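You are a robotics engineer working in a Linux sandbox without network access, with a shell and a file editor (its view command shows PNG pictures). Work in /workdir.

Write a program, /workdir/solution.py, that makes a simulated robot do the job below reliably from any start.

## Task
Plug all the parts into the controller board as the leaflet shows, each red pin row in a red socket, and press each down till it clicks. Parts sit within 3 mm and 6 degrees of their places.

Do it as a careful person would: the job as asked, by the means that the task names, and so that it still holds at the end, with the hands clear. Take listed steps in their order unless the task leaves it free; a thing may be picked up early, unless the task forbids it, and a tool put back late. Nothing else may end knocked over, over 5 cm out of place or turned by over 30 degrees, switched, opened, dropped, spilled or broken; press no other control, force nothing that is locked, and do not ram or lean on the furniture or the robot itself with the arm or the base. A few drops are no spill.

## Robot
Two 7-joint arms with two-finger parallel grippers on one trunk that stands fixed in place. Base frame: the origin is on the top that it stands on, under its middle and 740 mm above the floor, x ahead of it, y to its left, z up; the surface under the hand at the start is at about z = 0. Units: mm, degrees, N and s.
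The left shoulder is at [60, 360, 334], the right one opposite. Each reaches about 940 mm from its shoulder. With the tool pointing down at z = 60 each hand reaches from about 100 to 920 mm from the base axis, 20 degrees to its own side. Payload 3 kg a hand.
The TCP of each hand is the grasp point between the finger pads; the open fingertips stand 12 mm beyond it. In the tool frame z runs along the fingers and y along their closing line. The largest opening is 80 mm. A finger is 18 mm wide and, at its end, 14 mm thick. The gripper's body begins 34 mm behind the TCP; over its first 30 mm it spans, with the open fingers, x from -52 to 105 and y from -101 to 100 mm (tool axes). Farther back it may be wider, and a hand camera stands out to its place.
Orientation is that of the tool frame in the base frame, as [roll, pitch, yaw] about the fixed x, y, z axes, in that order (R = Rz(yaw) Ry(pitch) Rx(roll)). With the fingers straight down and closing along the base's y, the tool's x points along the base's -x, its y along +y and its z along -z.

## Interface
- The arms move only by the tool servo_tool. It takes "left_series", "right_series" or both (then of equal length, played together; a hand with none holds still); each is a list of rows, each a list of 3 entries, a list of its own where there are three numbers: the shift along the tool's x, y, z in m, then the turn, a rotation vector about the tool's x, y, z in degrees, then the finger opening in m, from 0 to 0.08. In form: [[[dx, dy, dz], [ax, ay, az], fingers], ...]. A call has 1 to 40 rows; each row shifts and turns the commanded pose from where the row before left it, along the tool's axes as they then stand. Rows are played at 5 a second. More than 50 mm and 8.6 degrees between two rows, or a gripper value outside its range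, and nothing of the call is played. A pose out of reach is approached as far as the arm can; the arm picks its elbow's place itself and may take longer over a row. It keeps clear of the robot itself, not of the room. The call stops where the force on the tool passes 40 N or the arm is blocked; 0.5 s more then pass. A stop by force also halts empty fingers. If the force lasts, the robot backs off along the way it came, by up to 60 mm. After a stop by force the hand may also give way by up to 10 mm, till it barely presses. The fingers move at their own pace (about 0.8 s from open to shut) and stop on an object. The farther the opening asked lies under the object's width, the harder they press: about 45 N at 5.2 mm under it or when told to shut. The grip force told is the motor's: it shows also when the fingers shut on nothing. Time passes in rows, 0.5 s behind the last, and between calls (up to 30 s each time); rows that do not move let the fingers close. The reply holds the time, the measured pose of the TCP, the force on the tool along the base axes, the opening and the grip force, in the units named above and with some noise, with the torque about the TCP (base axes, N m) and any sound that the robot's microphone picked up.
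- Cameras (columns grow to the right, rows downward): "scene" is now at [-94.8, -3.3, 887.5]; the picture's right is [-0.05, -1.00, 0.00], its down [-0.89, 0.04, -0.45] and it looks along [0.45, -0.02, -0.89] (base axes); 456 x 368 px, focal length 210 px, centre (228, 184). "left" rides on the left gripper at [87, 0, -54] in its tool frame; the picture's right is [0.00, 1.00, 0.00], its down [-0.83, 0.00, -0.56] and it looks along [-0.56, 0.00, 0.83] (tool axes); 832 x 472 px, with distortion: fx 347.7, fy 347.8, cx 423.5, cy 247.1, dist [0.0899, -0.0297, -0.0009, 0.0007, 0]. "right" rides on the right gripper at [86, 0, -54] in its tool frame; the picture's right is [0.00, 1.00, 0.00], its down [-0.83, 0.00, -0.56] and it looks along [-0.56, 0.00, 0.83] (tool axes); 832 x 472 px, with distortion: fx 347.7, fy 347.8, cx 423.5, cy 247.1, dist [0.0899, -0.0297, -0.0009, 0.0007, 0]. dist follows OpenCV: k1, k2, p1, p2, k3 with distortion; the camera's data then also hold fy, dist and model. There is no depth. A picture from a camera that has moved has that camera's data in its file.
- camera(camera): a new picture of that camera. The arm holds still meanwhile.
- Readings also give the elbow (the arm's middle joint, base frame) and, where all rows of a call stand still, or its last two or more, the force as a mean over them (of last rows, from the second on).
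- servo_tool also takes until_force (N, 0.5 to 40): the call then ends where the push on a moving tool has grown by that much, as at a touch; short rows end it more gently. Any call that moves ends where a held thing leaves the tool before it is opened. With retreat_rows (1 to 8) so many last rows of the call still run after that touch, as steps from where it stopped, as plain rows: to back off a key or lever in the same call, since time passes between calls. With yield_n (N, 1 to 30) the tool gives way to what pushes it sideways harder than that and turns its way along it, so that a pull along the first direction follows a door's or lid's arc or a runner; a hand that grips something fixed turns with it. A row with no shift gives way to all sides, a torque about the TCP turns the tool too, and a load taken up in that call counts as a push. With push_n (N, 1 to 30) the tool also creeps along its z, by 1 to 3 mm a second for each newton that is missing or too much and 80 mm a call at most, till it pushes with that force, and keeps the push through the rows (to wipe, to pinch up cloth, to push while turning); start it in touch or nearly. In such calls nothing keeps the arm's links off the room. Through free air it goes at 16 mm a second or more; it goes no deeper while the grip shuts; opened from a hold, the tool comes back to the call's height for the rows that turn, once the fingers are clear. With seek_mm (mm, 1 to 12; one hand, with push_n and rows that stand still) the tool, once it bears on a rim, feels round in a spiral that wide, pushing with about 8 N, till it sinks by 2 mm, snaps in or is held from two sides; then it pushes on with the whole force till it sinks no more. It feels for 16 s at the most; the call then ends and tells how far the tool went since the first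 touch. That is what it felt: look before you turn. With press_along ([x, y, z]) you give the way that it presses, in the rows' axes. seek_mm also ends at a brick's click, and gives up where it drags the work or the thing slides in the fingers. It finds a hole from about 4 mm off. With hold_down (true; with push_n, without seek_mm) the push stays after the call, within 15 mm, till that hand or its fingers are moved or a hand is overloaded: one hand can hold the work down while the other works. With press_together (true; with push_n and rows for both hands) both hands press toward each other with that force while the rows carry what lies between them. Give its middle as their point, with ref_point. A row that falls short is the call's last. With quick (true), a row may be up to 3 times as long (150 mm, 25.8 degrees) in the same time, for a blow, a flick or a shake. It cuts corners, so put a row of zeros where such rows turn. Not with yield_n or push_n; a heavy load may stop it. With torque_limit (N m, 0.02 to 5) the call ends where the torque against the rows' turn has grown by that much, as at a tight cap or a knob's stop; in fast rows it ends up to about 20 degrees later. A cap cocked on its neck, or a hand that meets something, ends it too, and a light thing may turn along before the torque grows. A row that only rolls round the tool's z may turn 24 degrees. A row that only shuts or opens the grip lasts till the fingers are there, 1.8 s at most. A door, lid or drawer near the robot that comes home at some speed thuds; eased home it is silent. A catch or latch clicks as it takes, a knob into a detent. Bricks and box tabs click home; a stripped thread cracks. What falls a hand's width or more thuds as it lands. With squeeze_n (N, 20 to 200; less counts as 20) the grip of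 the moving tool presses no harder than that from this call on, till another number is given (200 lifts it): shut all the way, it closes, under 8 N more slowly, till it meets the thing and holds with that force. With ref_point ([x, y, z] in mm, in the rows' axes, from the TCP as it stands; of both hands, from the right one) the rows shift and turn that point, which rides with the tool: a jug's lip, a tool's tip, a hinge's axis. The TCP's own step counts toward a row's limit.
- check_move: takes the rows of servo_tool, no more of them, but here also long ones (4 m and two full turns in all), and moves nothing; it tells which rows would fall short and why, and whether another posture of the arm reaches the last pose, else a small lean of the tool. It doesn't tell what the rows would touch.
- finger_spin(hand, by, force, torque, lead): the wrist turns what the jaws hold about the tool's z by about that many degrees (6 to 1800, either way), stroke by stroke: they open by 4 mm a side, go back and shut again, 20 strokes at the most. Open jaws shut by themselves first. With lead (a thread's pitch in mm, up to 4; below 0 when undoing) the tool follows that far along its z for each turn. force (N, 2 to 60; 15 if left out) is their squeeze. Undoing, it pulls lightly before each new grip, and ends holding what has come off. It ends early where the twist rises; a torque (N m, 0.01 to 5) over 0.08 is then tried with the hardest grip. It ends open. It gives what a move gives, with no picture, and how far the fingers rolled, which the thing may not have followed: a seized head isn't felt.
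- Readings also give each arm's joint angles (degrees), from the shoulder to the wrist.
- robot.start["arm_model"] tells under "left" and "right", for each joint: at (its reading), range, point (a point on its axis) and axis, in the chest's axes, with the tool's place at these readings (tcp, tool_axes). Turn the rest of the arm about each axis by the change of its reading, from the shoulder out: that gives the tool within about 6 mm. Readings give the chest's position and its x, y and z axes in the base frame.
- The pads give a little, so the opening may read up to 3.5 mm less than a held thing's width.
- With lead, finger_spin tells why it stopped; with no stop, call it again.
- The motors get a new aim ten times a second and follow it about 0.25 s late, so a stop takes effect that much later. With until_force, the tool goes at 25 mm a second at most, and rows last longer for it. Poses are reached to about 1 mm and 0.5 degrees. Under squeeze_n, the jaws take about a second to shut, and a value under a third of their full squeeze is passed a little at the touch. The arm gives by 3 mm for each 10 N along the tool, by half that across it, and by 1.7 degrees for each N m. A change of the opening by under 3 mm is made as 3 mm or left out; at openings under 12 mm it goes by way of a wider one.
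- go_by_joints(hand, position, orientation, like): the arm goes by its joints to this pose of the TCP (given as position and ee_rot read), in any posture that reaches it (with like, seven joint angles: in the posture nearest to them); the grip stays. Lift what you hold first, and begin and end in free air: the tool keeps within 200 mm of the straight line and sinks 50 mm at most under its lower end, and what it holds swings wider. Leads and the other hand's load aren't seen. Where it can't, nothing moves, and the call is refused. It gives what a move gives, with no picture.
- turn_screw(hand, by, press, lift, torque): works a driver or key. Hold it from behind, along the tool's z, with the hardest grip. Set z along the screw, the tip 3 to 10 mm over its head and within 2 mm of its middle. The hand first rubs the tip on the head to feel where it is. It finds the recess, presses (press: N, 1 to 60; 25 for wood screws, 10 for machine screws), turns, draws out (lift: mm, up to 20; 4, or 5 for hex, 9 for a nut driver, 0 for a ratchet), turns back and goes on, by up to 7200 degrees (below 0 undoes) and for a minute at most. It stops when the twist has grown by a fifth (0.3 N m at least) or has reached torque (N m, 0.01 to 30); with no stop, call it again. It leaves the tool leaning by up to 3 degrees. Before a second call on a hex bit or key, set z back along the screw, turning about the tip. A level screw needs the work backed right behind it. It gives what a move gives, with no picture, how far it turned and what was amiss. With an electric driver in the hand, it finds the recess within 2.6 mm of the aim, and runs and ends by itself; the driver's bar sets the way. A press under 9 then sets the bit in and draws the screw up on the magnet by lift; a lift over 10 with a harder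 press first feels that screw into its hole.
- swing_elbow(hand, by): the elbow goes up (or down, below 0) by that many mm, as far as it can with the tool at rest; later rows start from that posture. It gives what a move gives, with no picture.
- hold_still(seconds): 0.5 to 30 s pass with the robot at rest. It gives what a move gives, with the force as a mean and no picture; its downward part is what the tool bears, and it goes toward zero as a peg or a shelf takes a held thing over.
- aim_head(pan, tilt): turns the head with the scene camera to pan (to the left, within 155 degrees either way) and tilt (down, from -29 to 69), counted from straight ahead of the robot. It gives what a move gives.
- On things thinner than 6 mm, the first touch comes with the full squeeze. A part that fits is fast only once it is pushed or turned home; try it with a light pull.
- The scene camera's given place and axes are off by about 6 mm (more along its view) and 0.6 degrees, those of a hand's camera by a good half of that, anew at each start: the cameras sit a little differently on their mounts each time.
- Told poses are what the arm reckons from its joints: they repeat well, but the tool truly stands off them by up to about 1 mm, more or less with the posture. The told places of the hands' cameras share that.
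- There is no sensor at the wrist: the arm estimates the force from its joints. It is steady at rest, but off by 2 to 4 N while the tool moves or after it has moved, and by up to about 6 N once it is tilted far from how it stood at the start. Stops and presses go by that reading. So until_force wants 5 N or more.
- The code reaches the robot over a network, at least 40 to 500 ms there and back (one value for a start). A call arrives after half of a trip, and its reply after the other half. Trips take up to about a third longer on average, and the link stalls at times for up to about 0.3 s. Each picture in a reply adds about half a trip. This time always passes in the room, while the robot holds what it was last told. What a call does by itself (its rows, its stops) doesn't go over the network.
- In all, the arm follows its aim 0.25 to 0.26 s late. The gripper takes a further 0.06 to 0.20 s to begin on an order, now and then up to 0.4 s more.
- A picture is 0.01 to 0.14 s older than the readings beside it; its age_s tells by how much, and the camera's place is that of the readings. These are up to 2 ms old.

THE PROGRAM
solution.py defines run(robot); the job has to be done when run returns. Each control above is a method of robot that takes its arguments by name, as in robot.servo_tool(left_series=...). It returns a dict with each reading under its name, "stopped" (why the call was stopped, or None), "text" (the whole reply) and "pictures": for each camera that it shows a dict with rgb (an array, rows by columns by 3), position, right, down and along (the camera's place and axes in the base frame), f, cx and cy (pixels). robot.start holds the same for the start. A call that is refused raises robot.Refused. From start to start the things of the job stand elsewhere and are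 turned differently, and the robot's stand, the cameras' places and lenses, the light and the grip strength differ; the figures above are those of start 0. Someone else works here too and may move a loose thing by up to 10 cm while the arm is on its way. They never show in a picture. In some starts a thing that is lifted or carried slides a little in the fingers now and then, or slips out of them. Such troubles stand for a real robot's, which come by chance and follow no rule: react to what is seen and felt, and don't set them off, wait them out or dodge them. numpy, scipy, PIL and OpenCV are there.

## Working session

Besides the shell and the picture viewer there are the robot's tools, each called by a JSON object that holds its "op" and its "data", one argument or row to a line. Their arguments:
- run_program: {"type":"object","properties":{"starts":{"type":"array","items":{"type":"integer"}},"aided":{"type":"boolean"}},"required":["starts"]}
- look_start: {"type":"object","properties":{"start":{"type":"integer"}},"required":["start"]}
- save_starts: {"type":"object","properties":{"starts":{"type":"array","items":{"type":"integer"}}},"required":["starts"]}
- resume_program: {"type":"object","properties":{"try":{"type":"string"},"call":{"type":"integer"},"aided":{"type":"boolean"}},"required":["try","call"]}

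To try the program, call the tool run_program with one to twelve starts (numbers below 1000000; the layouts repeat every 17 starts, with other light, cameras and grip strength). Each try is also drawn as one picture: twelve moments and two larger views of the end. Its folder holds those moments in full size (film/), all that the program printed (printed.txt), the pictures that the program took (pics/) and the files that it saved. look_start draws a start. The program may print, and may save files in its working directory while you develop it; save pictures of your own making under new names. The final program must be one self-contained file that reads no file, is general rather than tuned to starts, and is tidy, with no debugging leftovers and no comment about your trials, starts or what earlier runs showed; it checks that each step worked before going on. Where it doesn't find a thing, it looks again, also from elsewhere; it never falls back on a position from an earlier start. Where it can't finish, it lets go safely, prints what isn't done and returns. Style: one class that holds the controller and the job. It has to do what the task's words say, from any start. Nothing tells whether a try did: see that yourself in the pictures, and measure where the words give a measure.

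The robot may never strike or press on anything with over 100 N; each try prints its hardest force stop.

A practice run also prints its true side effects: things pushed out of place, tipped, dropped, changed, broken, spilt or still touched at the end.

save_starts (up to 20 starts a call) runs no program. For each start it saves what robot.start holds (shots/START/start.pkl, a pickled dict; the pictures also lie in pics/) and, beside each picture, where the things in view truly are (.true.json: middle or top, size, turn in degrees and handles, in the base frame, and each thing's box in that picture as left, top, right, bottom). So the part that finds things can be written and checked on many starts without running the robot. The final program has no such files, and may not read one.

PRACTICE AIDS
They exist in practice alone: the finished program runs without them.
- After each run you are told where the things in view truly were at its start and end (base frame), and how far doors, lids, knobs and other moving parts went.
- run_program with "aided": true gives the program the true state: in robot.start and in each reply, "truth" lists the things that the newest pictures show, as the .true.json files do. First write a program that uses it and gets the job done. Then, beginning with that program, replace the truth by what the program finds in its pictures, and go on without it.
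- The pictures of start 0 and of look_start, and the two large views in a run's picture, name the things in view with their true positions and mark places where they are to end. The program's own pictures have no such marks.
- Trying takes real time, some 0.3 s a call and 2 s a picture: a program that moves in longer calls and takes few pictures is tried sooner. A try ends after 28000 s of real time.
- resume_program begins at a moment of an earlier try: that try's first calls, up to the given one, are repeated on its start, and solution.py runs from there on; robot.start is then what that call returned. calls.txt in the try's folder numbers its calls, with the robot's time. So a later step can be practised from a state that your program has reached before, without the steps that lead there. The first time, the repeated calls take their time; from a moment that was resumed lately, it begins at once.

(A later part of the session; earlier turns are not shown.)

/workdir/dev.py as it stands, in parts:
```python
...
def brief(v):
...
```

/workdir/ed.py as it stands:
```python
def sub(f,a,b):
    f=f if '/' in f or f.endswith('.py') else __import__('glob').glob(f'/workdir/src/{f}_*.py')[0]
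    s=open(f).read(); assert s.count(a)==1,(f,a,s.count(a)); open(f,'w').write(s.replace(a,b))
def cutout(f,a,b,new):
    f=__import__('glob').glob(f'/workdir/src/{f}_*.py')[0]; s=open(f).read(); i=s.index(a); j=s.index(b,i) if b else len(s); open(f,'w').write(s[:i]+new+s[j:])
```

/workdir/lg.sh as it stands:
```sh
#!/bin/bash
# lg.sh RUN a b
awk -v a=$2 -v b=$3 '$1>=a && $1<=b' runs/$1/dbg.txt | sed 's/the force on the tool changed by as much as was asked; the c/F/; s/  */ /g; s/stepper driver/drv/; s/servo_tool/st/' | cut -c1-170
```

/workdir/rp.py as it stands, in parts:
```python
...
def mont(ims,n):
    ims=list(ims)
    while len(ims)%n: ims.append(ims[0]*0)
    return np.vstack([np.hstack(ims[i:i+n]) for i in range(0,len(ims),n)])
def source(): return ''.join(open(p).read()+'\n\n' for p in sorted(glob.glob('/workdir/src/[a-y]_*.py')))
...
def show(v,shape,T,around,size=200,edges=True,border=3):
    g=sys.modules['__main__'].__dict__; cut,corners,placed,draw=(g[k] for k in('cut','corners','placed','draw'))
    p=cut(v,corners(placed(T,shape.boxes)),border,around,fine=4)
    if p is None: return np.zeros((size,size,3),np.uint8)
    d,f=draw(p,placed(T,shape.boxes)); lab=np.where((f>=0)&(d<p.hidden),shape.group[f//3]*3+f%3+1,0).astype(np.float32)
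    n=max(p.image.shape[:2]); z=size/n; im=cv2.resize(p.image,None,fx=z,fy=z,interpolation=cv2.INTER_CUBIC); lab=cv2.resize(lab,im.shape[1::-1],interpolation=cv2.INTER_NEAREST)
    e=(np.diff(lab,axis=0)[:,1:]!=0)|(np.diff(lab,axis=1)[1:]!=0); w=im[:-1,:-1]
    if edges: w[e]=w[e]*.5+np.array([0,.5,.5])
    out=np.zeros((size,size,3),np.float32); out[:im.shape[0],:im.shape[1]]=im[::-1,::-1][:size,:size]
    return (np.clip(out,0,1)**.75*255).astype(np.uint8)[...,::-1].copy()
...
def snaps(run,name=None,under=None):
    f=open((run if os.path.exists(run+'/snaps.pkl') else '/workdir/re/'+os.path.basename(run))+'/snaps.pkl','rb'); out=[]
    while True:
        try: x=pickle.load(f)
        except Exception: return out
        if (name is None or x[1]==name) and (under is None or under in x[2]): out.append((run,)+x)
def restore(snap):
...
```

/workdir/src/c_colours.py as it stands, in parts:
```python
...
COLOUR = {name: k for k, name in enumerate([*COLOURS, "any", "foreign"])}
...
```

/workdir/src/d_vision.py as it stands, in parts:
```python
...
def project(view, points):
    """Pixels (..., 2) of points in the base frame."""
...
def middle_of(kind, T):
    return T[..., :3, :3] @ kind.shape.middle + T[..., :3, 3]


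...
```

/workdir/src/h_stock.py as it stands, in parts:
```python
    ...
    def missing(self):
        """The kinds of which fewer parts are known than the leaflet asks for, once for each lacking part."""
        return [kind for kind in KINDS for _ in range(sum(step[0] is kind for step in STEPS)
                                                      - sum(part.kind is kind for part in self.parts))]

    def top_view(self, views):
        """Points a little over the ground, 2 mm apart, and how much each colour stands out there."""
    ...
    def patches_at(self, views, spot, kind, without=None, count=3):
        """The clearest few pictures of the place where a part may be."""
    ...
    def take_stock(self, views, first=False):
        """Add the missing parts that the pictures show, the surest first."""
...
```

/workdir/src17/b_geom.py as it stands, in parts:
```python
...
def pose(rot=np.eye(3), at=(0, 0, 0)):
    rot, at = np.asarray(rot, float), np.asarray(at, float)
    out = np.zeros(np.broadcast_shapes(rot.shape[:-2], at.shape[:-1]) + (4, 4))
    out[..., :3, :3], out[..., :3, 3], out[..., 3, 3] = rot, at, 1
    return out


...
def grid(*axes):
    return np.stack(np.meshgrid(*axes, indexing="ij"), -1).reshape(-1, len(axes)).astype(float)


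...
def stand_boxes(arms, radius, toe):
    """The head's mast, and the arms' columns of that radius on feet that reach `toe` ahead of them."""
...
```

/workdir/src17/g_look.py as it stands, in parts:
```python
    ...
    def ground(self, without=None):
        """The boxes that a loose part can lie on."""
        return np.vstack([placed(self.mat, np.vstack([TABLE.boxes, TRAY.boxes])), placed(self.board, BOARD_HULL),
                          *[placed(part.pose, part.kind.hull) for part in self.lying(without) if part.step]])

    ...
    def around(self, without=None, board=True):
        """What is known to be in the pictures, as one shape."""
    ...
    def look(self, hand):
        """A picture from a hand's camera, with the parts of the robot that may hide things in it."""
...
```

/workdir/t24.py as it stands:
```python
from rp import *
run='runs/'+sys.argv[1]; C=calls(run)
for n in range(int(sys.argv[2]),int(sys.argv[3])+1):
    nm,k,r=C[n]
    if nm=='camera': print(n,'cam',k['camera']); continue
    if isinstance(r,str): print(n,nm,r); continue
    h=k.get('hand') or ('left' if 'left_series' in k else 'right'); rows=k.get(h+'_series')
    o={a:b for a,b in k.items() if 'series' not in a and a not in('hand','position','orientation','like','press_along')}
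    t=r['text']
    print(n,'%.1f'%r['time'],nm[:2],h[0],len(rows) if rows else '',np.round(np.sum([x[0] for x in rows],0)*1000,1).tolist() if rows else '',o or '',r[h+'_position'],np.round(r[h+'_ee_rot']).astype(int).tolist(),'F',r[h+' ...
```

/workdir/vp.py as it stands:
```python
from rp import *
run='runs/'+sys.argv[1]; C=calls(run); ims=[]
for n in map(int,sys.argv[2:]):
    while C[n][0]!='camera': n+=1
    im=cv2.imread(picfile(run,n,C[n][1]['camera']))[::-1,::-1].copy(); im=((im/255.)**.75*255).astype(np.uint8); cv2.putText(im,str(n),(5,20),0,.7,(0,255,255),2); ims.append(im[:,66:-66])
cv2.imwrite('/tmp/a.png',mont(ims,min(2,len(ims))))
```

View /tmp/a.png

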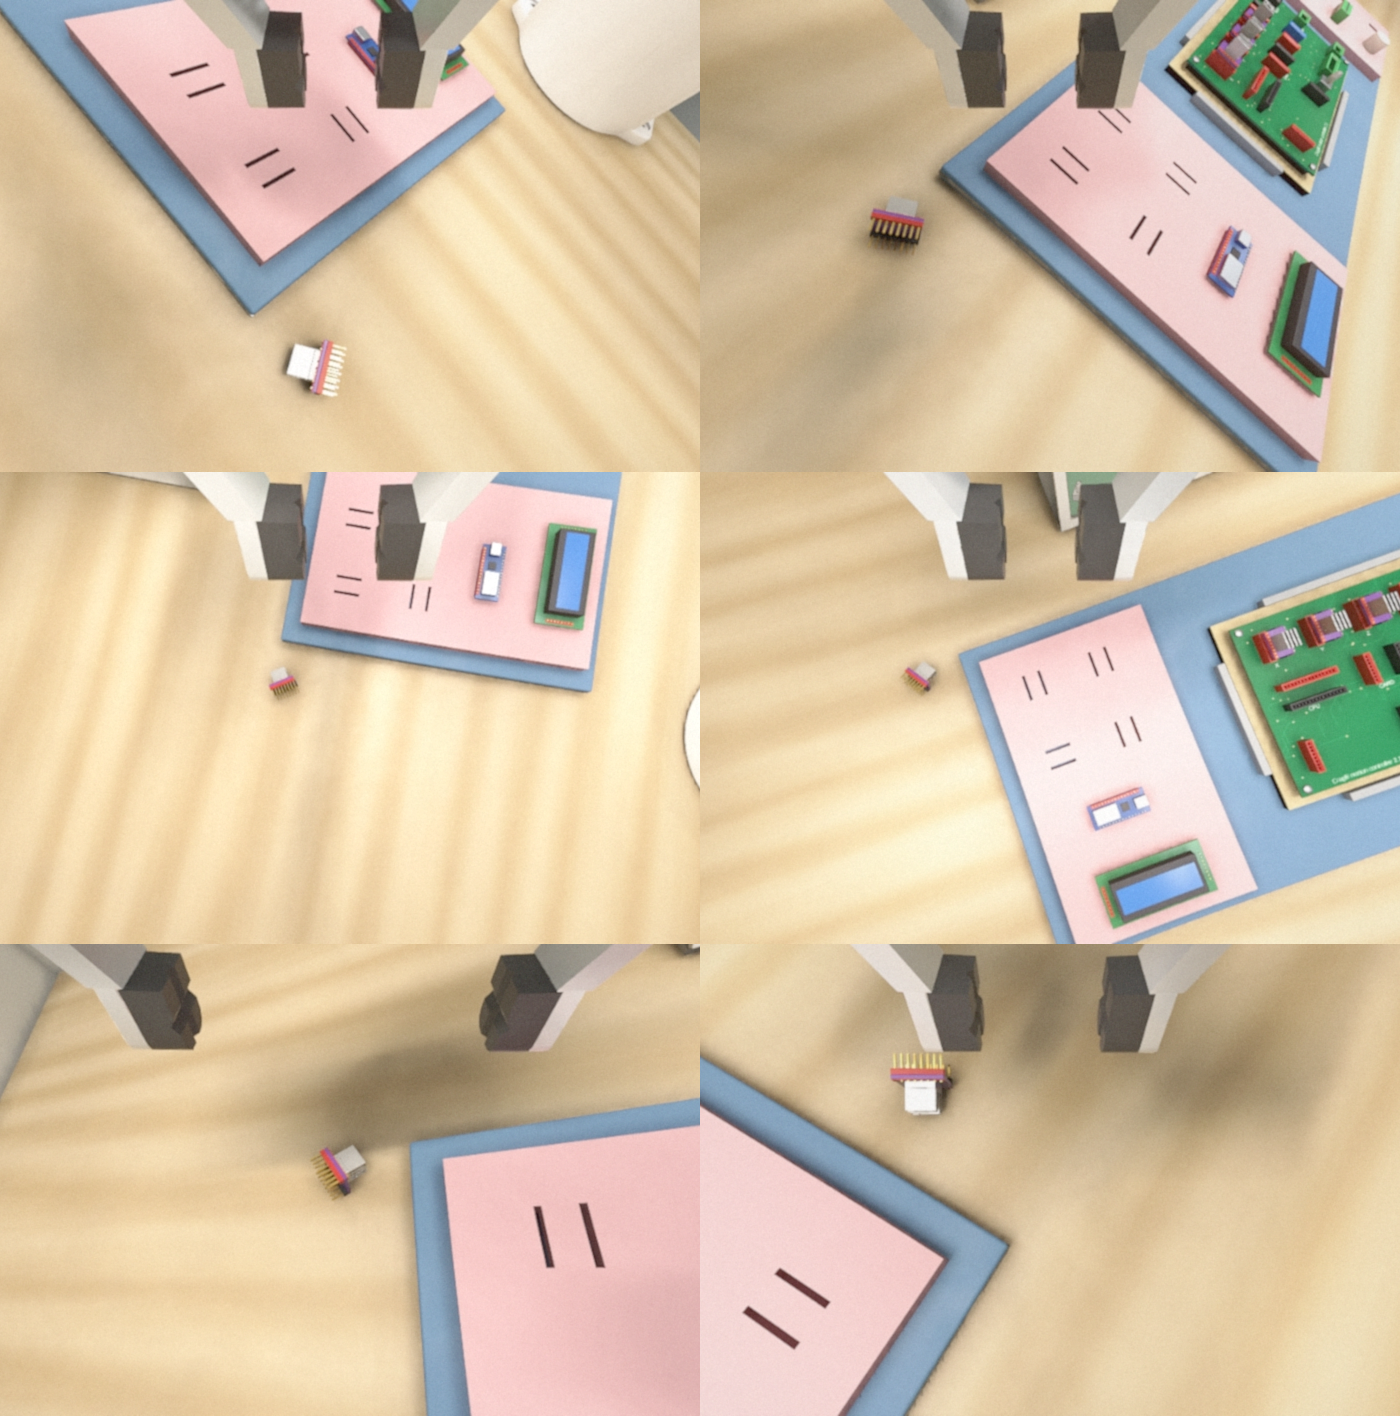

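```bash
cd /workdir; cat > t46.py <<'E'
# t46.py RUN n : trace take_stock
from rp import *
exec(source())
np.set_printoptions(suppress=True,linewidth=200,precision=1)
run='runs/'+sys.argv[1]
_search=search
def search(kind,patches,spot,ground,*a):
    f=_search(kind,patches,spot,ground,*a); print('  ',kind.name[:9],spot,len(patches),'->',f.pose[:3,3],'e%.1f sh%.2f m%.1f sp%.2f sc%.0f'%(f.edges,f.share,f.mean,f.spill,f.score)); return f
for sn in snaps(run,'take_stock'):
    if sn[1]==int(sys.argv[2]):
        s,a,k=restore(sn); print([k.name for k in s.missing()],'clutter',len(s.clutter),[(k_.name,p) for k_,p in s.empty]); n=len(s.parts)
        P,Cc=s.top_view(a[0]); kind=s.missing()[0]
        im=np.clip(Cc[[COLOUR[c] for c in('blue','green','red')]].transpose(2,1,0)/3+Cc.max(0).T[...,None]/8,0,1)[::-1]
        cv2.imwrite('/tmp/a.png',cv2.resize((im*255).astype(np.uint8),None,fx=2,fy=2))
        s.take_stock(*a,**k); print([(p.kind.name[:8],p.pose[:3,3].round().tolist()) for p in s.parts[n:]])
E
export OMP_NUM_THREADS=1 OPENBLAS_NUM_THREADS=1; python3 t46.py 017_start49 240 & python3 t46.py 017_start49 280 | grep -E "^\[|stepper"; wait
```

```text
['stepper driver'] clutter 40 [('stepper driver', array([401.5, 337.6,  21.3]))]
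   stepper d [352.5 244.1  26.2] 1 -> [355.2 234.6  30. ] e15.8 sh0.37 m-1.3 sp0.09 sc-324
   stepper d [218.4 321.9  17.2] 1 -> [226.  319.2  18.5] e13.3 sh0.47 m-0.1 sp0.44 sc-44
   stepper d [584.5 230.5   7.2] 1 -> [584.7 217.9  11. ] e6.1 sh0.54 m1.9 sp0.51 sc303
[]
['display', 'relay', 'card reader', 'processor', 'long terminal plug', 'short terminal plug', 'short terminal plug', 'stepper driver', 'knob', 'red fuse', 'blue fuse'] clutter 40 [('stepper driver', array([401.5, 337.6,  21.3]))]
   stepper d [304.8 252.   26. ] 3 -> [303.9 256.2  18.8] e15.3 sh0.25 m0.1 sp0.73 sc49
   stepper d [300.8 276.   26. ] 3 -> [303.9 278.6  18.6] e21.8 sh0.38 m1.7 sp0.81 sc656
   stepper d [ 245.1 -154.    26. ] 3 -> [ 245.5 -146.8   25. ] e10.2 sh0.33 m0.3 sp0.21 sc133
   stepper d [ 245.1 -156.    26. ] 3 -> [ 245.7 -146.    25.3] e11.1 sh0.33 m0.2 sp0.20 sc67
   stepper d [584.9 236.2   7. ] 1 -> [582.4 228.    8.4] e5.8 sh0.60 m0.1 sp0.73 sc27
   stepper d [ 221.1 -124.    17. ] 3 -> [ 232.9 -126.7    5.6] e7.2 sh0.62 m1.1 sp0.23 sc74
   stepper d [ 221.1 -162.    17. ] 3 -> [ 249.6 -152.7   23.5] e0.4 sh0.17 m0.2 sp0.06 sc19
[('display', [247.0, 262.0, 19.0]), ('relay', [489.0, -98.0, 13.0]), ('long ter', [299.0, -152.0, 19.0]), ('short te', [318.0, -351.0, 6.0]), ('short te', [108.0, -186.0, 7.0]), ('red fuse', [355.0, -138.0, 18.0]), ('processo', [303.0, 268.0, 19.0]), ('blue fus', [411.0, -104.0, 11.0]), ('knob', [245.0, -152.0, 18.0]), ('card rea', [446.0, 388.0, 4.0])]
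```

```bash
cd /workdir; export OMP_NUM_THREADS=1 OPENBLAS_NUM_THREADS=1; python3 t46.py 017_start49 40 | grep -E "^\[|stepper|card"; grep -E "inspect card" runs/017_start49/dbg.txt; ./lg.sh 017_start49 402 425 | cut -c1-140
```

```text
['display', 'relay', 'card reader', 'processor', 'long terminal plug', 'short terminal plug', 'short terminal plug', 'stepper driver', 'stepper driver', 'stepper driver', 'stepper driver', 'knob', 'red fuse', 'blue fuse'] clutter 0 []
   card read [ 453.3 -257.7   17.2] 3 -> [ 453.1 -251.     6. ] e17.0 sh0.39 m0.7 sp0.80 sc179
   card read [446.3 384.3   7.2] 2 -> [448.8 381.4   4.9] e23.8 sh0.54 m0.5 sp0.70 sc150
   card read [ 479.  -107.7    7.2] 2 -> [ 470.9 -103.7   12.6] e13.3 sh0.39 m0.3 sp1.34 sc164
   stepper d [342.3 366.1   7.2] 2 -> [350.  364.3   8.2] e40.8 sh0.71 m1.4 sp0.02 sc601
   stepper d [ 245.1 -156.    26.2] 3 -> [ 245.3 -150.5   24.1] e9.6 sh0.22 m0.4 sp0.08 sc220
   stepper d [438.6 182.3  17.2] 3 -> [432.  184.4  18.1] e46.5 sh0.61 m1.4 sp0.20 sc785
   stepper d [ 479.  -107.7    7.2] 2 -> [ 483.6 -117.    15.5] e9.0 sh0.27 m0.5 sp1.18 sc312
   stepper d [304.5 252.1  26.2] 3 -> [303.3 269.3  18.2] e19.4 sh0.58 m1.0 sp1.22 sc226
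   stepper d [372.6 184.2  17.2] 3 -> [363.3 181.3  18.8] e52.6 sh0.66 m1.3 sp0.09 sc685
   card read [ 471.2 -253.7    7.2] 3 -> [ 458.3 -254.8   12.4] e25.2 sh0.43 m0.3 sp0.79 sc126
   stepper d [300.5 274.1  26.2] 3 -> [303.3 278.7  18.3] e18.4 sh0.33 m1.0 sp0.58 sc427
   stepper d [404.4 332.2  17.2] 2 -> [401.5 337.6  16.1] e17.8 sh0.52 m0.8 sp0.56 sc295
   stepper d [ 465.3 -259.7    7.2] 3 -> [ 456.  -252.4    3.3] e12.9 sh0.37 m0.1 sp1.04 sc10
   stepper d [586.5 236.5   7.2] 1 -> [597.8 215.6  10. ] e3.0 sh0.72 m1.4 sp0.44 sc182
[('display', [247.0, 262.0, 19.0]), ('relay', [489.0, -98.0, 13.0]), ('long ter', [300.0, -153.0, 19.0]), ('stepper ', [363.0, 181.0, 19.0]), ('stepper ', [432.0, 184.0, 18.0]), ('short te', [109.0, -186.0, 7.0]), ('stepper ', [350.0, 364.0, 8.0]), ('red fuse', [356.0, -138.0, 19.0]), ('processo', [303.0, 268.0, 18.0]), ('blue fus', [411.0, -104.0, 12.0]), ('knob', [246.0, -152.0, 18.0]), ('short te', [318.0, -350.0, 7.0]), ('card rea', [449.0, 381.0, 5.0]), ('stepper ', [402.0, 338.0, 16.0])]
 408  812.5    inspect card reader <[459.7, -256.3, 10.8] z[0.31, -0.33, 0.89] y134> lead530 True (2)
 402 804.3 measure 1 d [0.2, 0.5, 0.5] 1.1 deg e29.5 sh0.58 m-0.1 sp0.2 seen1.01 lead184
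 402 804.3 stands drv [view] -> 0.53 (0.4)
 402 804.3 empty_hands -> None (0.0)
 402 804.3 FIT 4 card reader
 408 812.5 inspect card reader <[459.7, -256.3, 10.8] z[0.31, -0.33, 0.89] y134> lead530 True (2)
 408 812.5 choose_grip card reader right [y24/36 a12 tip[-15, 0, 3] sk0 c3.7] (12)
 413 832.3 measure 1 d [0.1, -0.0, -0.0] 1.0 deg e52.9 sh0.58 m2.0 sp0.1 seen0.98 lead1276
 416 838.4 reach None dz 0.0
 417 839.8 grasp right w 22.7 42.3 F [1.7, -0.2, -0.2] short [0.4, -0.2, 0.5]
 421 845.0 measure 1 d [0.1, -0.2, -0.3] 1.7 deg e49.4 sh0.53 m1.5 sp0.1 seen1.04 lead1665
 421 845.0 choose_meeting right [y24/34 a108 tip[-1, 0, 3] sk0 c0.9] (6)
```

View /tmp/a.png

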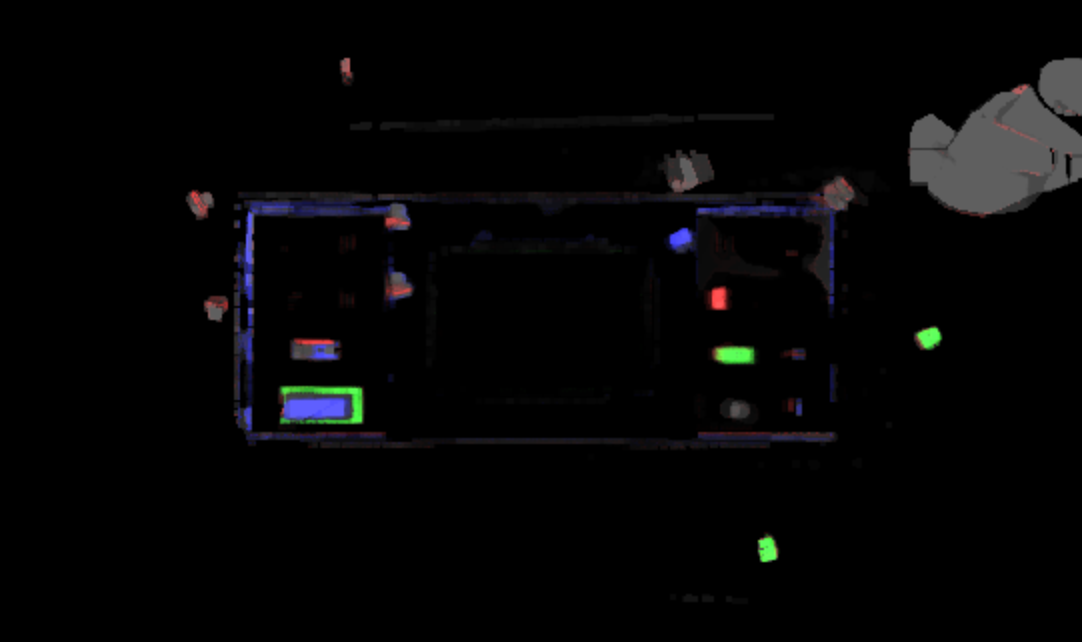

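```bash
cd /workdir; ./lg.sh 017_start46 314 420 | cut -c1-150; export OMP_NUM_THREADS=1 OPENBLAS_NUM_THREADS=1; python3 t24.py 017_start46 326 336 | cut -c1-160; python3 vp.py 017_start46 317 321 329 340
```

```text
 314 540.8 measure 1 d [0.5, 0.0, -0.2] 1.0 deg e39.6 sh0.61 m1.7 sp0.2 seen1.06 lead494
 314 540.8 stands card reader [view] -> 0.33 (0.4)
 314 540.8 empty_hands -> None (0.0)
 314 540.8 FIT 5 processor
 322 553.7 inspect processor <[154.1, 282.8, 9.5] z[0.97, -0.26, 0.01] y-105> lead577 True (3)
 322 553.7 choose_grip processor right [x44/58 a64 tip[0, -2, 8] sk13 c5.3] (13)
 328 580.6 measure 1 d [0.6, -0.6, -0.4] 0.8 deg e62.7 sh0.65 m-1.0 sp0.2 seen1.02 lead1434
 332 587.3 reach 0.32 dz 0.0
 335 593.2 grasp SETBACK the fingers do not get hold of it
 335 593.2 pick_up SETBACK the fingers do not get hold of it
 335 593.2 fit SETBACK the fingers do not get hold of it
 335 593.2 empty_hands -> None (0.0)
 335 593.2 FIT 5 processor
 350 615.7 take_stock [view view] -> None (6.0)
 350 615.7 forget processor [155.5, 282.0, 9.0] -> None (6.2)
 350 615.7 inspect processor <[154.7, 282.2, 9.1] z[0.97, -0.26, 0.0] y-105> lead1434 False (9)
 362 637.2 take_stock [view view] -> None (4.5)
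 362 637.2 forget processor [229.9, 337.1, 6.8] -> None (4.7)
 362 637.2 inspect processor <[229.9, 337.2, 7.7] z[0.0, 0.0, -1.0] y-1> lead0 False (7)
 370 653.7 find_kit [view view] -> True (2.8)
 380 672.5 calibrate left -> [view view view] (4.3)
 396 698.9 calibrate right -> [view view view] (4.5)
 402 708.2 get_bearings -> [view view view view view view] (15.7)
 402 708.2 take_stock [view view view view view view] -> None (50.3)
 402 708.2 start_afresh -> None (66.0)
 416 757.5 take_stock [view view] -> None (10.9)
 416 757.5 forget processor [225.4, 217.1, 6.7] -> None (11.0)
 416 757.5 inspect processor <[225.4, 217.1, 7.6] z[0.0, -0.0, -1.0] y89> lead0 False (12)
 416 757.5 locate SETBACK it is nowhere to be seen
 416 757.5 fit SETBACK it is nowhere to be seen
 416 757.5 empty_hands -> None (0.0)
 416 757.5 FIT 5 processor
326 579.6 go r    [187.3, 269.9, 66.9] [-170, 24, -1] F [1.4, -0.3, 0.9] w 58.8  
327 580.6 se r 1 [0, 0, 0]  [187.4, 269.7, 66.7] [-170, 24, -1] F [1.8, 0.5, 0.0] w 58.8  
328 cam right
329 582.1 se r 1 [1.5, 0.4, -0.0]  [188.5, 269.1, 65.8] [-171, 25, -2] F [-1.0, 0.6, 1.2] w 58.8  
330 584.8 se r 10 [0.0, -0.0, 46.1] {'until_force': 9} [169.5, 276.7, 25.7] [-171, 25, -2] F [1.0, -1.2, 0.5] w 58.8  
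331 586.3 se r 4 [0.8, 0.3, 5.6] {'until_force': 6} [168.6, 277.4, 20.6] [-171, 25, -2] F [-0.5, 1.4, 1.7] w 58.8  
332 587.3 se r 1 [-0.8, -0.3, -1.6]  [167.5, 278.2, 21.5] [-171, 25, -2] F [-0.5, 0.3, -0.5] w 58.8  
333 588.9 se r 1 [0, 0, 0]  [168.4, 277.7, 21.5] [-171, 25, -2] F [0.6, -0.9, -0.8] w 0.0  
334 590.5 se r 1 [0, 0, 0]  [168.3, 277.7, 21.4] [-171, 25, -2] F [0.4, -0.8, -0.7] w 58.4  
335 593.2 se r 10 [0.4, 0.1, -45.3] {'until_force': 15} [186.6, 269.5, 61.6] [-171, 25, -2] F [-0.4, 0.3, 0.7] w 58.4  
336 596.2 go r    [548.3, -65.0, 331.8] [-178, -4, -42] F [-2.2, -0.9, -1.5] w 58.4  
```

View /tmp/a.png

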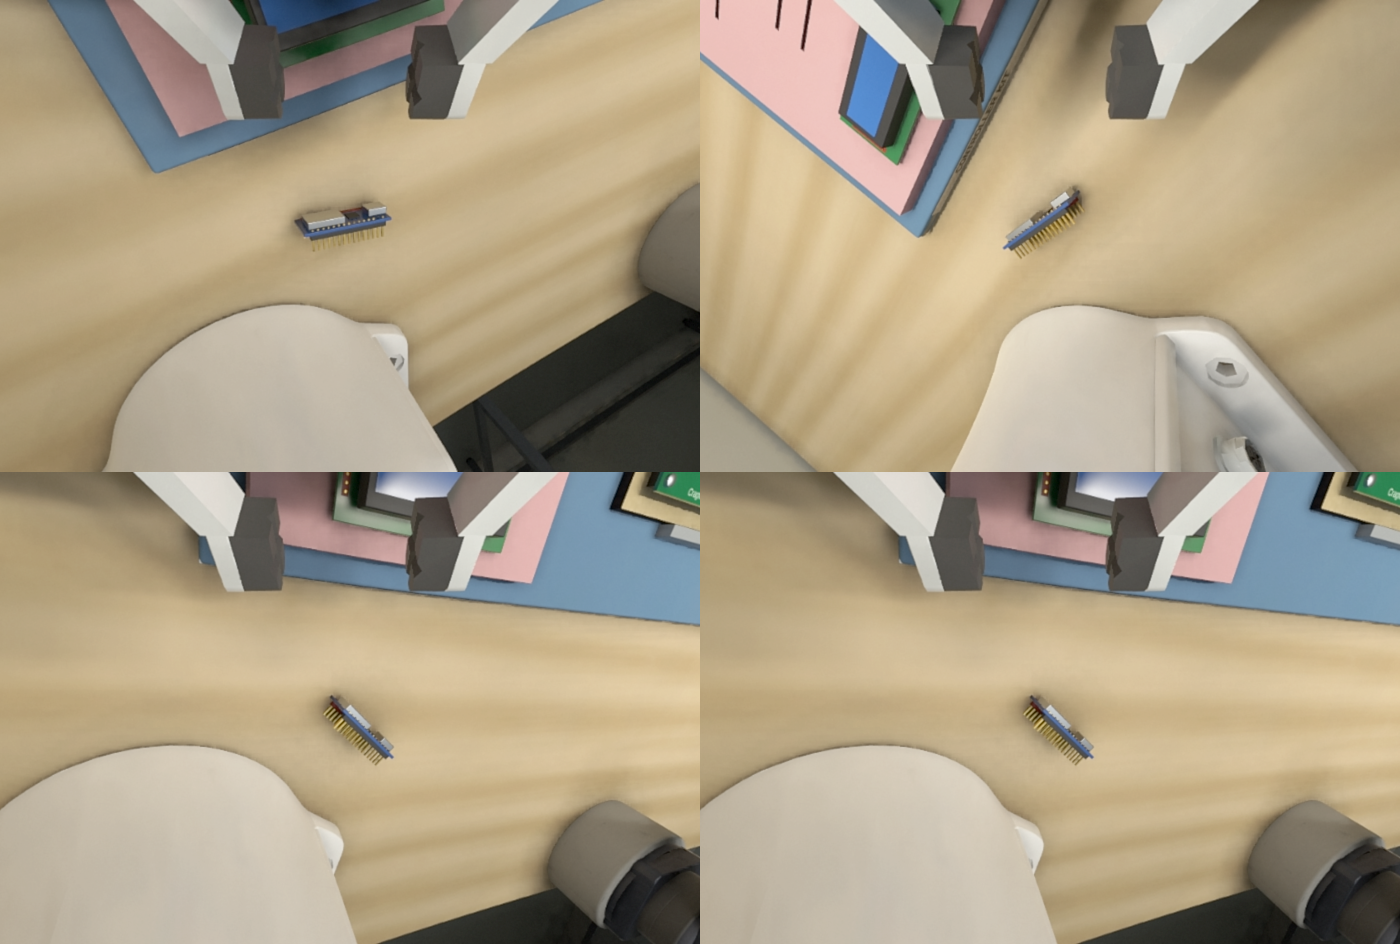

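```bash
cd /workdir; cat > t47.py <<'E'
# t47.py RUN n : trace inspect
from rp import *
exec(source())
np.set_printoptions(suppress=True,linewidth=200,precision=1)
run='runs/'+sys.argv[1]
def views_after(s,n,count=2):
    R=s.robot; out=[]; keep=s.reading
    for k in range(n+1,len(R.C)):
        if R.C[k][0]=='camera':
            R.n=k-2; s.reading=R.C[k-1][2]; v=s.look(R.C[k][1]['camera']); v.n=k; out.append(v)
            if len(out)==count: return out
if __name__=='__main__':
  for sn in snaps(run,'inspect'):
    if sn[1]==int(sys.argv[2]):
        s,a,k=restore(sn); part=a[0]; V=views_after(s,sn[1]); kind,spot=part.kind,middle_of(part.kind,part.pose)
        P=s.patches_at(V,spot,kind,part); f=search(kind,P,spot,s.ground(),[part.pose]); print(len(P),spot,brief(f) if 0 else (middle_of(kind,f.pose),f.edges,f.share,f.mean,f.spill))
        cv2.imwrite('/tmp/a.png',mont([show(v,kind.shape,f.pose,s.around(part),350,e,20) for v in V for e in (0,1)],4))
E
export OMP_NUM_THREADS=1 OPENBLAS_NUM_THREADS=1; python3 t47.py 017_start46 335; cp /tmp/a.png /tmp/b.png;  python3 t46.py 017_start46 350
```

```text
2 [155.5 282.    9. ] (array([125.9, 275.1,  16.7]), np.float64(2.1827814880437613), np.float64(0.44036967306145036), np.float64(-0.9446739959975775), np.float64(0.3184925678690587))
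['processor'] clutter 39 []
   processor [230.2 344.   17.3] 2 -> [229.9 337.2   7.7] e13.1 sh0.73 m0.7 sp0.30 sc30
   processor [290.2 344.1  17.3] 2 -> [302.4 337.1   7.5] e10.9 sh0.83 m1.1 sp0.18 sc54
[('processo', [230.0, 337.0, 8.0])]
```

View /tmp/b.png

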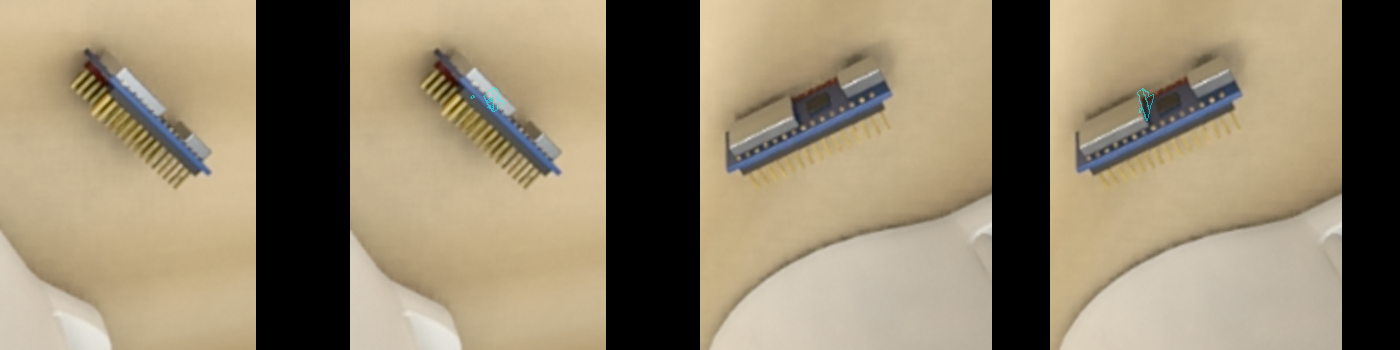

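```bash
cd /workdir; cat > t48.py <<'E'
from rp import *
exec(open('t47.py').read().split("if __name__")[0])
ims=[]
for n in (314,335):
    sn=[x for x in snaps(run,'inspect') if x[1]==n][0]; s,a,k=restore(sn)
    for v in views_after(s,n):
        xs,ys=np.arange(260,-60,-.8),np.arange(520,200,-.8)
        uv=project(v,grid(xs,ys,[0])).reshape(len(xs),len(ys),2).astype(np.float32)
        im=(cv2.remap(v.image,uv[...,0],uv[...,1],cv2.INTER_LINEAR)[...,::-1]*255).astype(np.uint8).copy()
        for r in (68,104): cv2.circle(im,(200,250),int(r/.8),(0,0,255),1)
        im[::25,::25]=(255,0,0); ims.append(im); print(v.pose[:3,3])
cv2.imwrite('/tmp/a.png',mont(ims,4))
E
export OMP_NUM_THREADS=1 OPENBLAS_NUM_THREADS=1; python3 t48.py 017_start46; cat t37.py
```

```text
[237.8 318.7 153.9]
[146.1 192.9 154. ]
[214.7 350.  153.3]
[184.6 196.5 153. ]
from rp import *
exec(source())
import time
np.set_printoptions(suppress=True,linewidth=200,precision=1)
KN={k.name:k for k in KINDS}
def desc(g): return f"[{'xyz'[np.abs(g.tool[:3,1]).argmax()]}{g.width:.0f}/{g.opening:.0f} a{angle(g.tool[:3,2],-UP):.0f} sk{apart(g.tool,g.coming)[1]:.0f} c{g.cost:.1f}]"
for S in range(18+int(sys.argv[1]),35,2):
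    s,V,truth=cached(S); P=pickle.load(open(f'cache/{S}_parts.pkl','rb')); s.clicks=0
    s.parts=[Record(kind=KN[n],pose=grounded(KN[n],T,s.ground()),lead=0,grip=None,hold=None,step=None,clicked=False,tries=0) for n,T in P['parts']]
    for h in HANDS: s.reading={**s.reading,h+'_joint angles':s.rest_posture(h).tolist()}
    for p in s.parts:
        T=p.pose; d=np.hypot(T[0,3]-60,abs(T[1,3])-360); e=np.hypot(T[0,3]-12,T[1,3])
        if d<202 or e<190:
            t=time.time(); r=s.choose_grip(p,next(x for x in STEPS if x[0] is p.kind))
            print(S,p.kind.name,T[:3,3].round(),int(d),r and (r[0],desc(r[1]),(T@r[1].tool)[:3,2].round(2).tolist(),r[2].round().tolist()),int(time.time()-t),flush=True)
```

View /tmp/a.png

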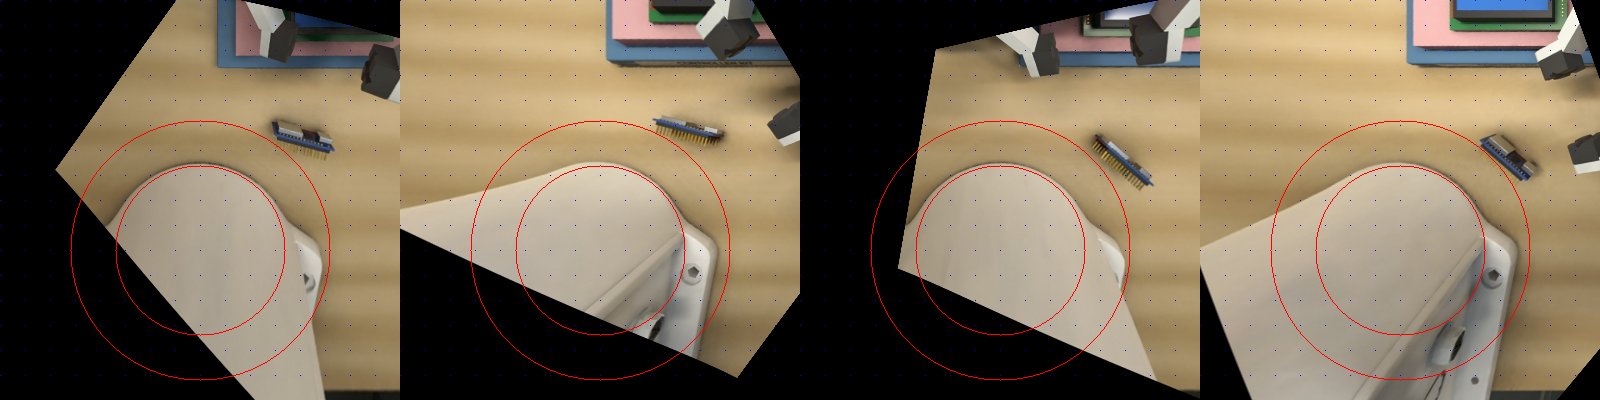

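```bash
cd /workdir; export OMP_NUM_THREADS=1 OPENBLAS_NUM_THREADS=1; PYTHONPATH=. python3 -c "
from ed import *
sub('f','stand_boxes(self.arms, 68, 73)','stand_boxes(self.arms, 70, 18)')"; (python3 t37.py 0 > /tmp/o0 & python3 t37.py 1 > /tmp/o1; wait); sort -n /tmp/o0 /tmp/o1 | cut -c1-130
```

```text
18 short terminal plug [ 155. -184.    7.] 199 ('left', '[x15/27 a99 sk0 c1.0]', [-0.13, -0.11, -0.99], [57.0, 27.0, 19.0, 130.0, 
18 stepper driver [244. 357.  10.] 184 ('right', '[y12/18 a37 sk0 c2.4]', [-0.28, 0.47, -0.84], [61.0, 45.0, 12.0, 99.0, 49.0, 23.
20 short terminal plug [ 211. -279.   17.] 171 ('left', '[x15/33 a71 sk14 c1.7]', [-0.0, -0.34, -0.94], [54.0, 35.0, 19.0, 120.0, 
21 display [247. 361.  20.] 187 ('right', '[x65/73 a6 sk0 c1.2]', [-0.11, -0.0, -0.99], [39.0, 72.0, 58.0, 69.0, -53.0, 69.0, -85.
21 long terminal plug [ 169. -190.   16.] 201 ('left', '[y13/26 a109 sk0 c0.9]', [-0.32, 0.05, -0.94], [54.0, 31.0, 20.0, 117.0, 1
22 short terminal plug [ 103. -205.    7.] 161 ('left', '[x15/27 a115 sk0 c1.1]', [0.14, -0.4, -0.9], [48.0, 34.0, 31.0, 126.0, -9
23 display [197. 213.  20.] 200 ('right', '[y26/35 a3 sk0 c1.0]', [0.0, 0.05, -1.0], [55.0, 29.0, 21.0, 121.0, -19.0, 30.0, 0.0]) 
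23 short terminal plug [ 138. -239.    8.] 144 ('left', '[y13/22 a115 sk0 c1.8]', [-0.11, -0.41, -0.91], [31.0, 43.0, 40.0, 124.0,
24 short terminal plug [ 242. -279.    7.] 199 ('left', '[x15/24 a87 sk0 c1.9]', [-0.06, 0.01, -1.0], [47.0, 47.0, 29.0, 96.0, -25
25 short terminal plug [ 152. -246.    7.] 146 ('left', '[x15/23 a112 sk5 c2.3]', [-0.37, -0.03, -0.93], [45.0, 41.0, 31.0, 112.0,
25 stepper driver [180. 287.   9.] 140 ('right', '[z22/38 a90 sk12 c3.0]', [-0.43, 0.13, -0.89], [55.0, 41.0, 22.0, 110.0, 17.0, 2
26 display [247. 363.  20.] 187 ('right', '[x65/73 a7 sk0 c1.2]', [-0.1, 0.0, -0.99], [40.0, 72.0, 58.0, 68.0, -54.0, 69.0, -85.0]
26 long terminal plug [183. -26.  14.] 356 ('left', '[x30/42 a172 sk0 c0.6]', [-0.13, 0.04, -0.99], [53.0, 13.0, 17.0, 151.0, 7.0,
26 short terminal plug [ 150. -203.    7.] 181 ('left', '[x15/28 a65 sk13 c1.8]', [0.32, -0.29, -0.9], [47.0, 31.0, 32.0, 130.0, -
26 stepper driver [191. 464.  10.] 167 ('left', '[x15/28 a134 sk0 c1.0]', [-0.3, -0.38, -0.87], [64.0, 66.0, -80.0, 165.0, 72.0, 8
27 display [196. 262.  20.] 168 ('right', '[x65/71 a7 sk0 c1.5]', [-0.12, -0.02, -0.99], [48.0, 40.0, 30.0, 104.0, -18.0, 44.0, -9
27 long terminal plug [ 111. -236.   15.] 134 ('left', '[z20/34 a90 sk15 c1.9]', [-0.28, -0.31, -0.91], [28.0, 45.0, 44.0, 126.0, 
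27 stepper driver [215. 381.   9.] 156 ('left', '[y20/32 a146 sk11 c1.6]', [-0.2, -0.63, -0.75], [-10.0, 7.0, -18.0, 167.0, 29.0, 
28 short terminal plug [ 190. -257.    8.] 165 ('left', '[y13/27 a73 sk1 c1.3]', [-0.04, -0.29, -0.96], [58.0, 33.0, 17.0, 124.0, 
29 processor [154. 282.   9.] 121 ('right', '[z13/34 a90 sk27 c3.7]', [0.17, 0.49, -0.86], [24.0, 55.0, 46.0, 116.0, -105.0, 10.0,
29 short terminal plug [ 157. -190.    7.] 195 ('left', '[x15/27 a79 sk0 c0.9]', [0.08, -0.17, -0.98], [49.0, 30.0, 27.0, 129.0, -
30 short terminal plug [ 230. -303.    7.] 179 ('left', '[x15/30 a68 sk7 c1.8]', [-0.24, 0.3, -0.92], [67.0, 70.0, 12.0, 45.0, -2.
31 knob [ 245. -352.   19.] 185 ('left', '[x19/32 a10 sk0 c0.5]', [-0.18, 0.0, -0.98], [43.0, 65.0, 46.0, 71.0, -35.0, 63.0, -95.0
31 short terminal plug [ 167. -508.    7.] 182 ('right', '[x15/28 a111 sk0 c1.2]', [-0.01, 0.36, -0.93], [50.0, 77.0, -80.0, 170.0
32 short terminal plug [ 108. -187.    7.] 178 ('left', '[x15/27 a108 sk5 c1.1]', [-0.29, -0.08, -0.95], [42.0, 33.0, 36.0, 130.0,
33 display [195. 218.  11.] 195 ('right', '[x65/72 a72 sk0 c2.0]', [-0.48, 0.0, -0.88], [58.0, 37.0, 12.0, 107.0, 25.0, 51.0, 50.0
33 short terminal plug [ 246. -287.    7.] 199 ('left', '[y13/26 a76 sk2 c1.4]', [-0.24, -0.01, -0.97], [58.0, 46.0, 15.0, 91.0, 2
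34 stepper driver [240. 356.   9.] 180 ('left', '[y20/34 a74 sk11 c1.5]', [-0.2, -0.47, -0.86], [87.0, 62.0, -83.0, 171.0, 84.0, 9
```

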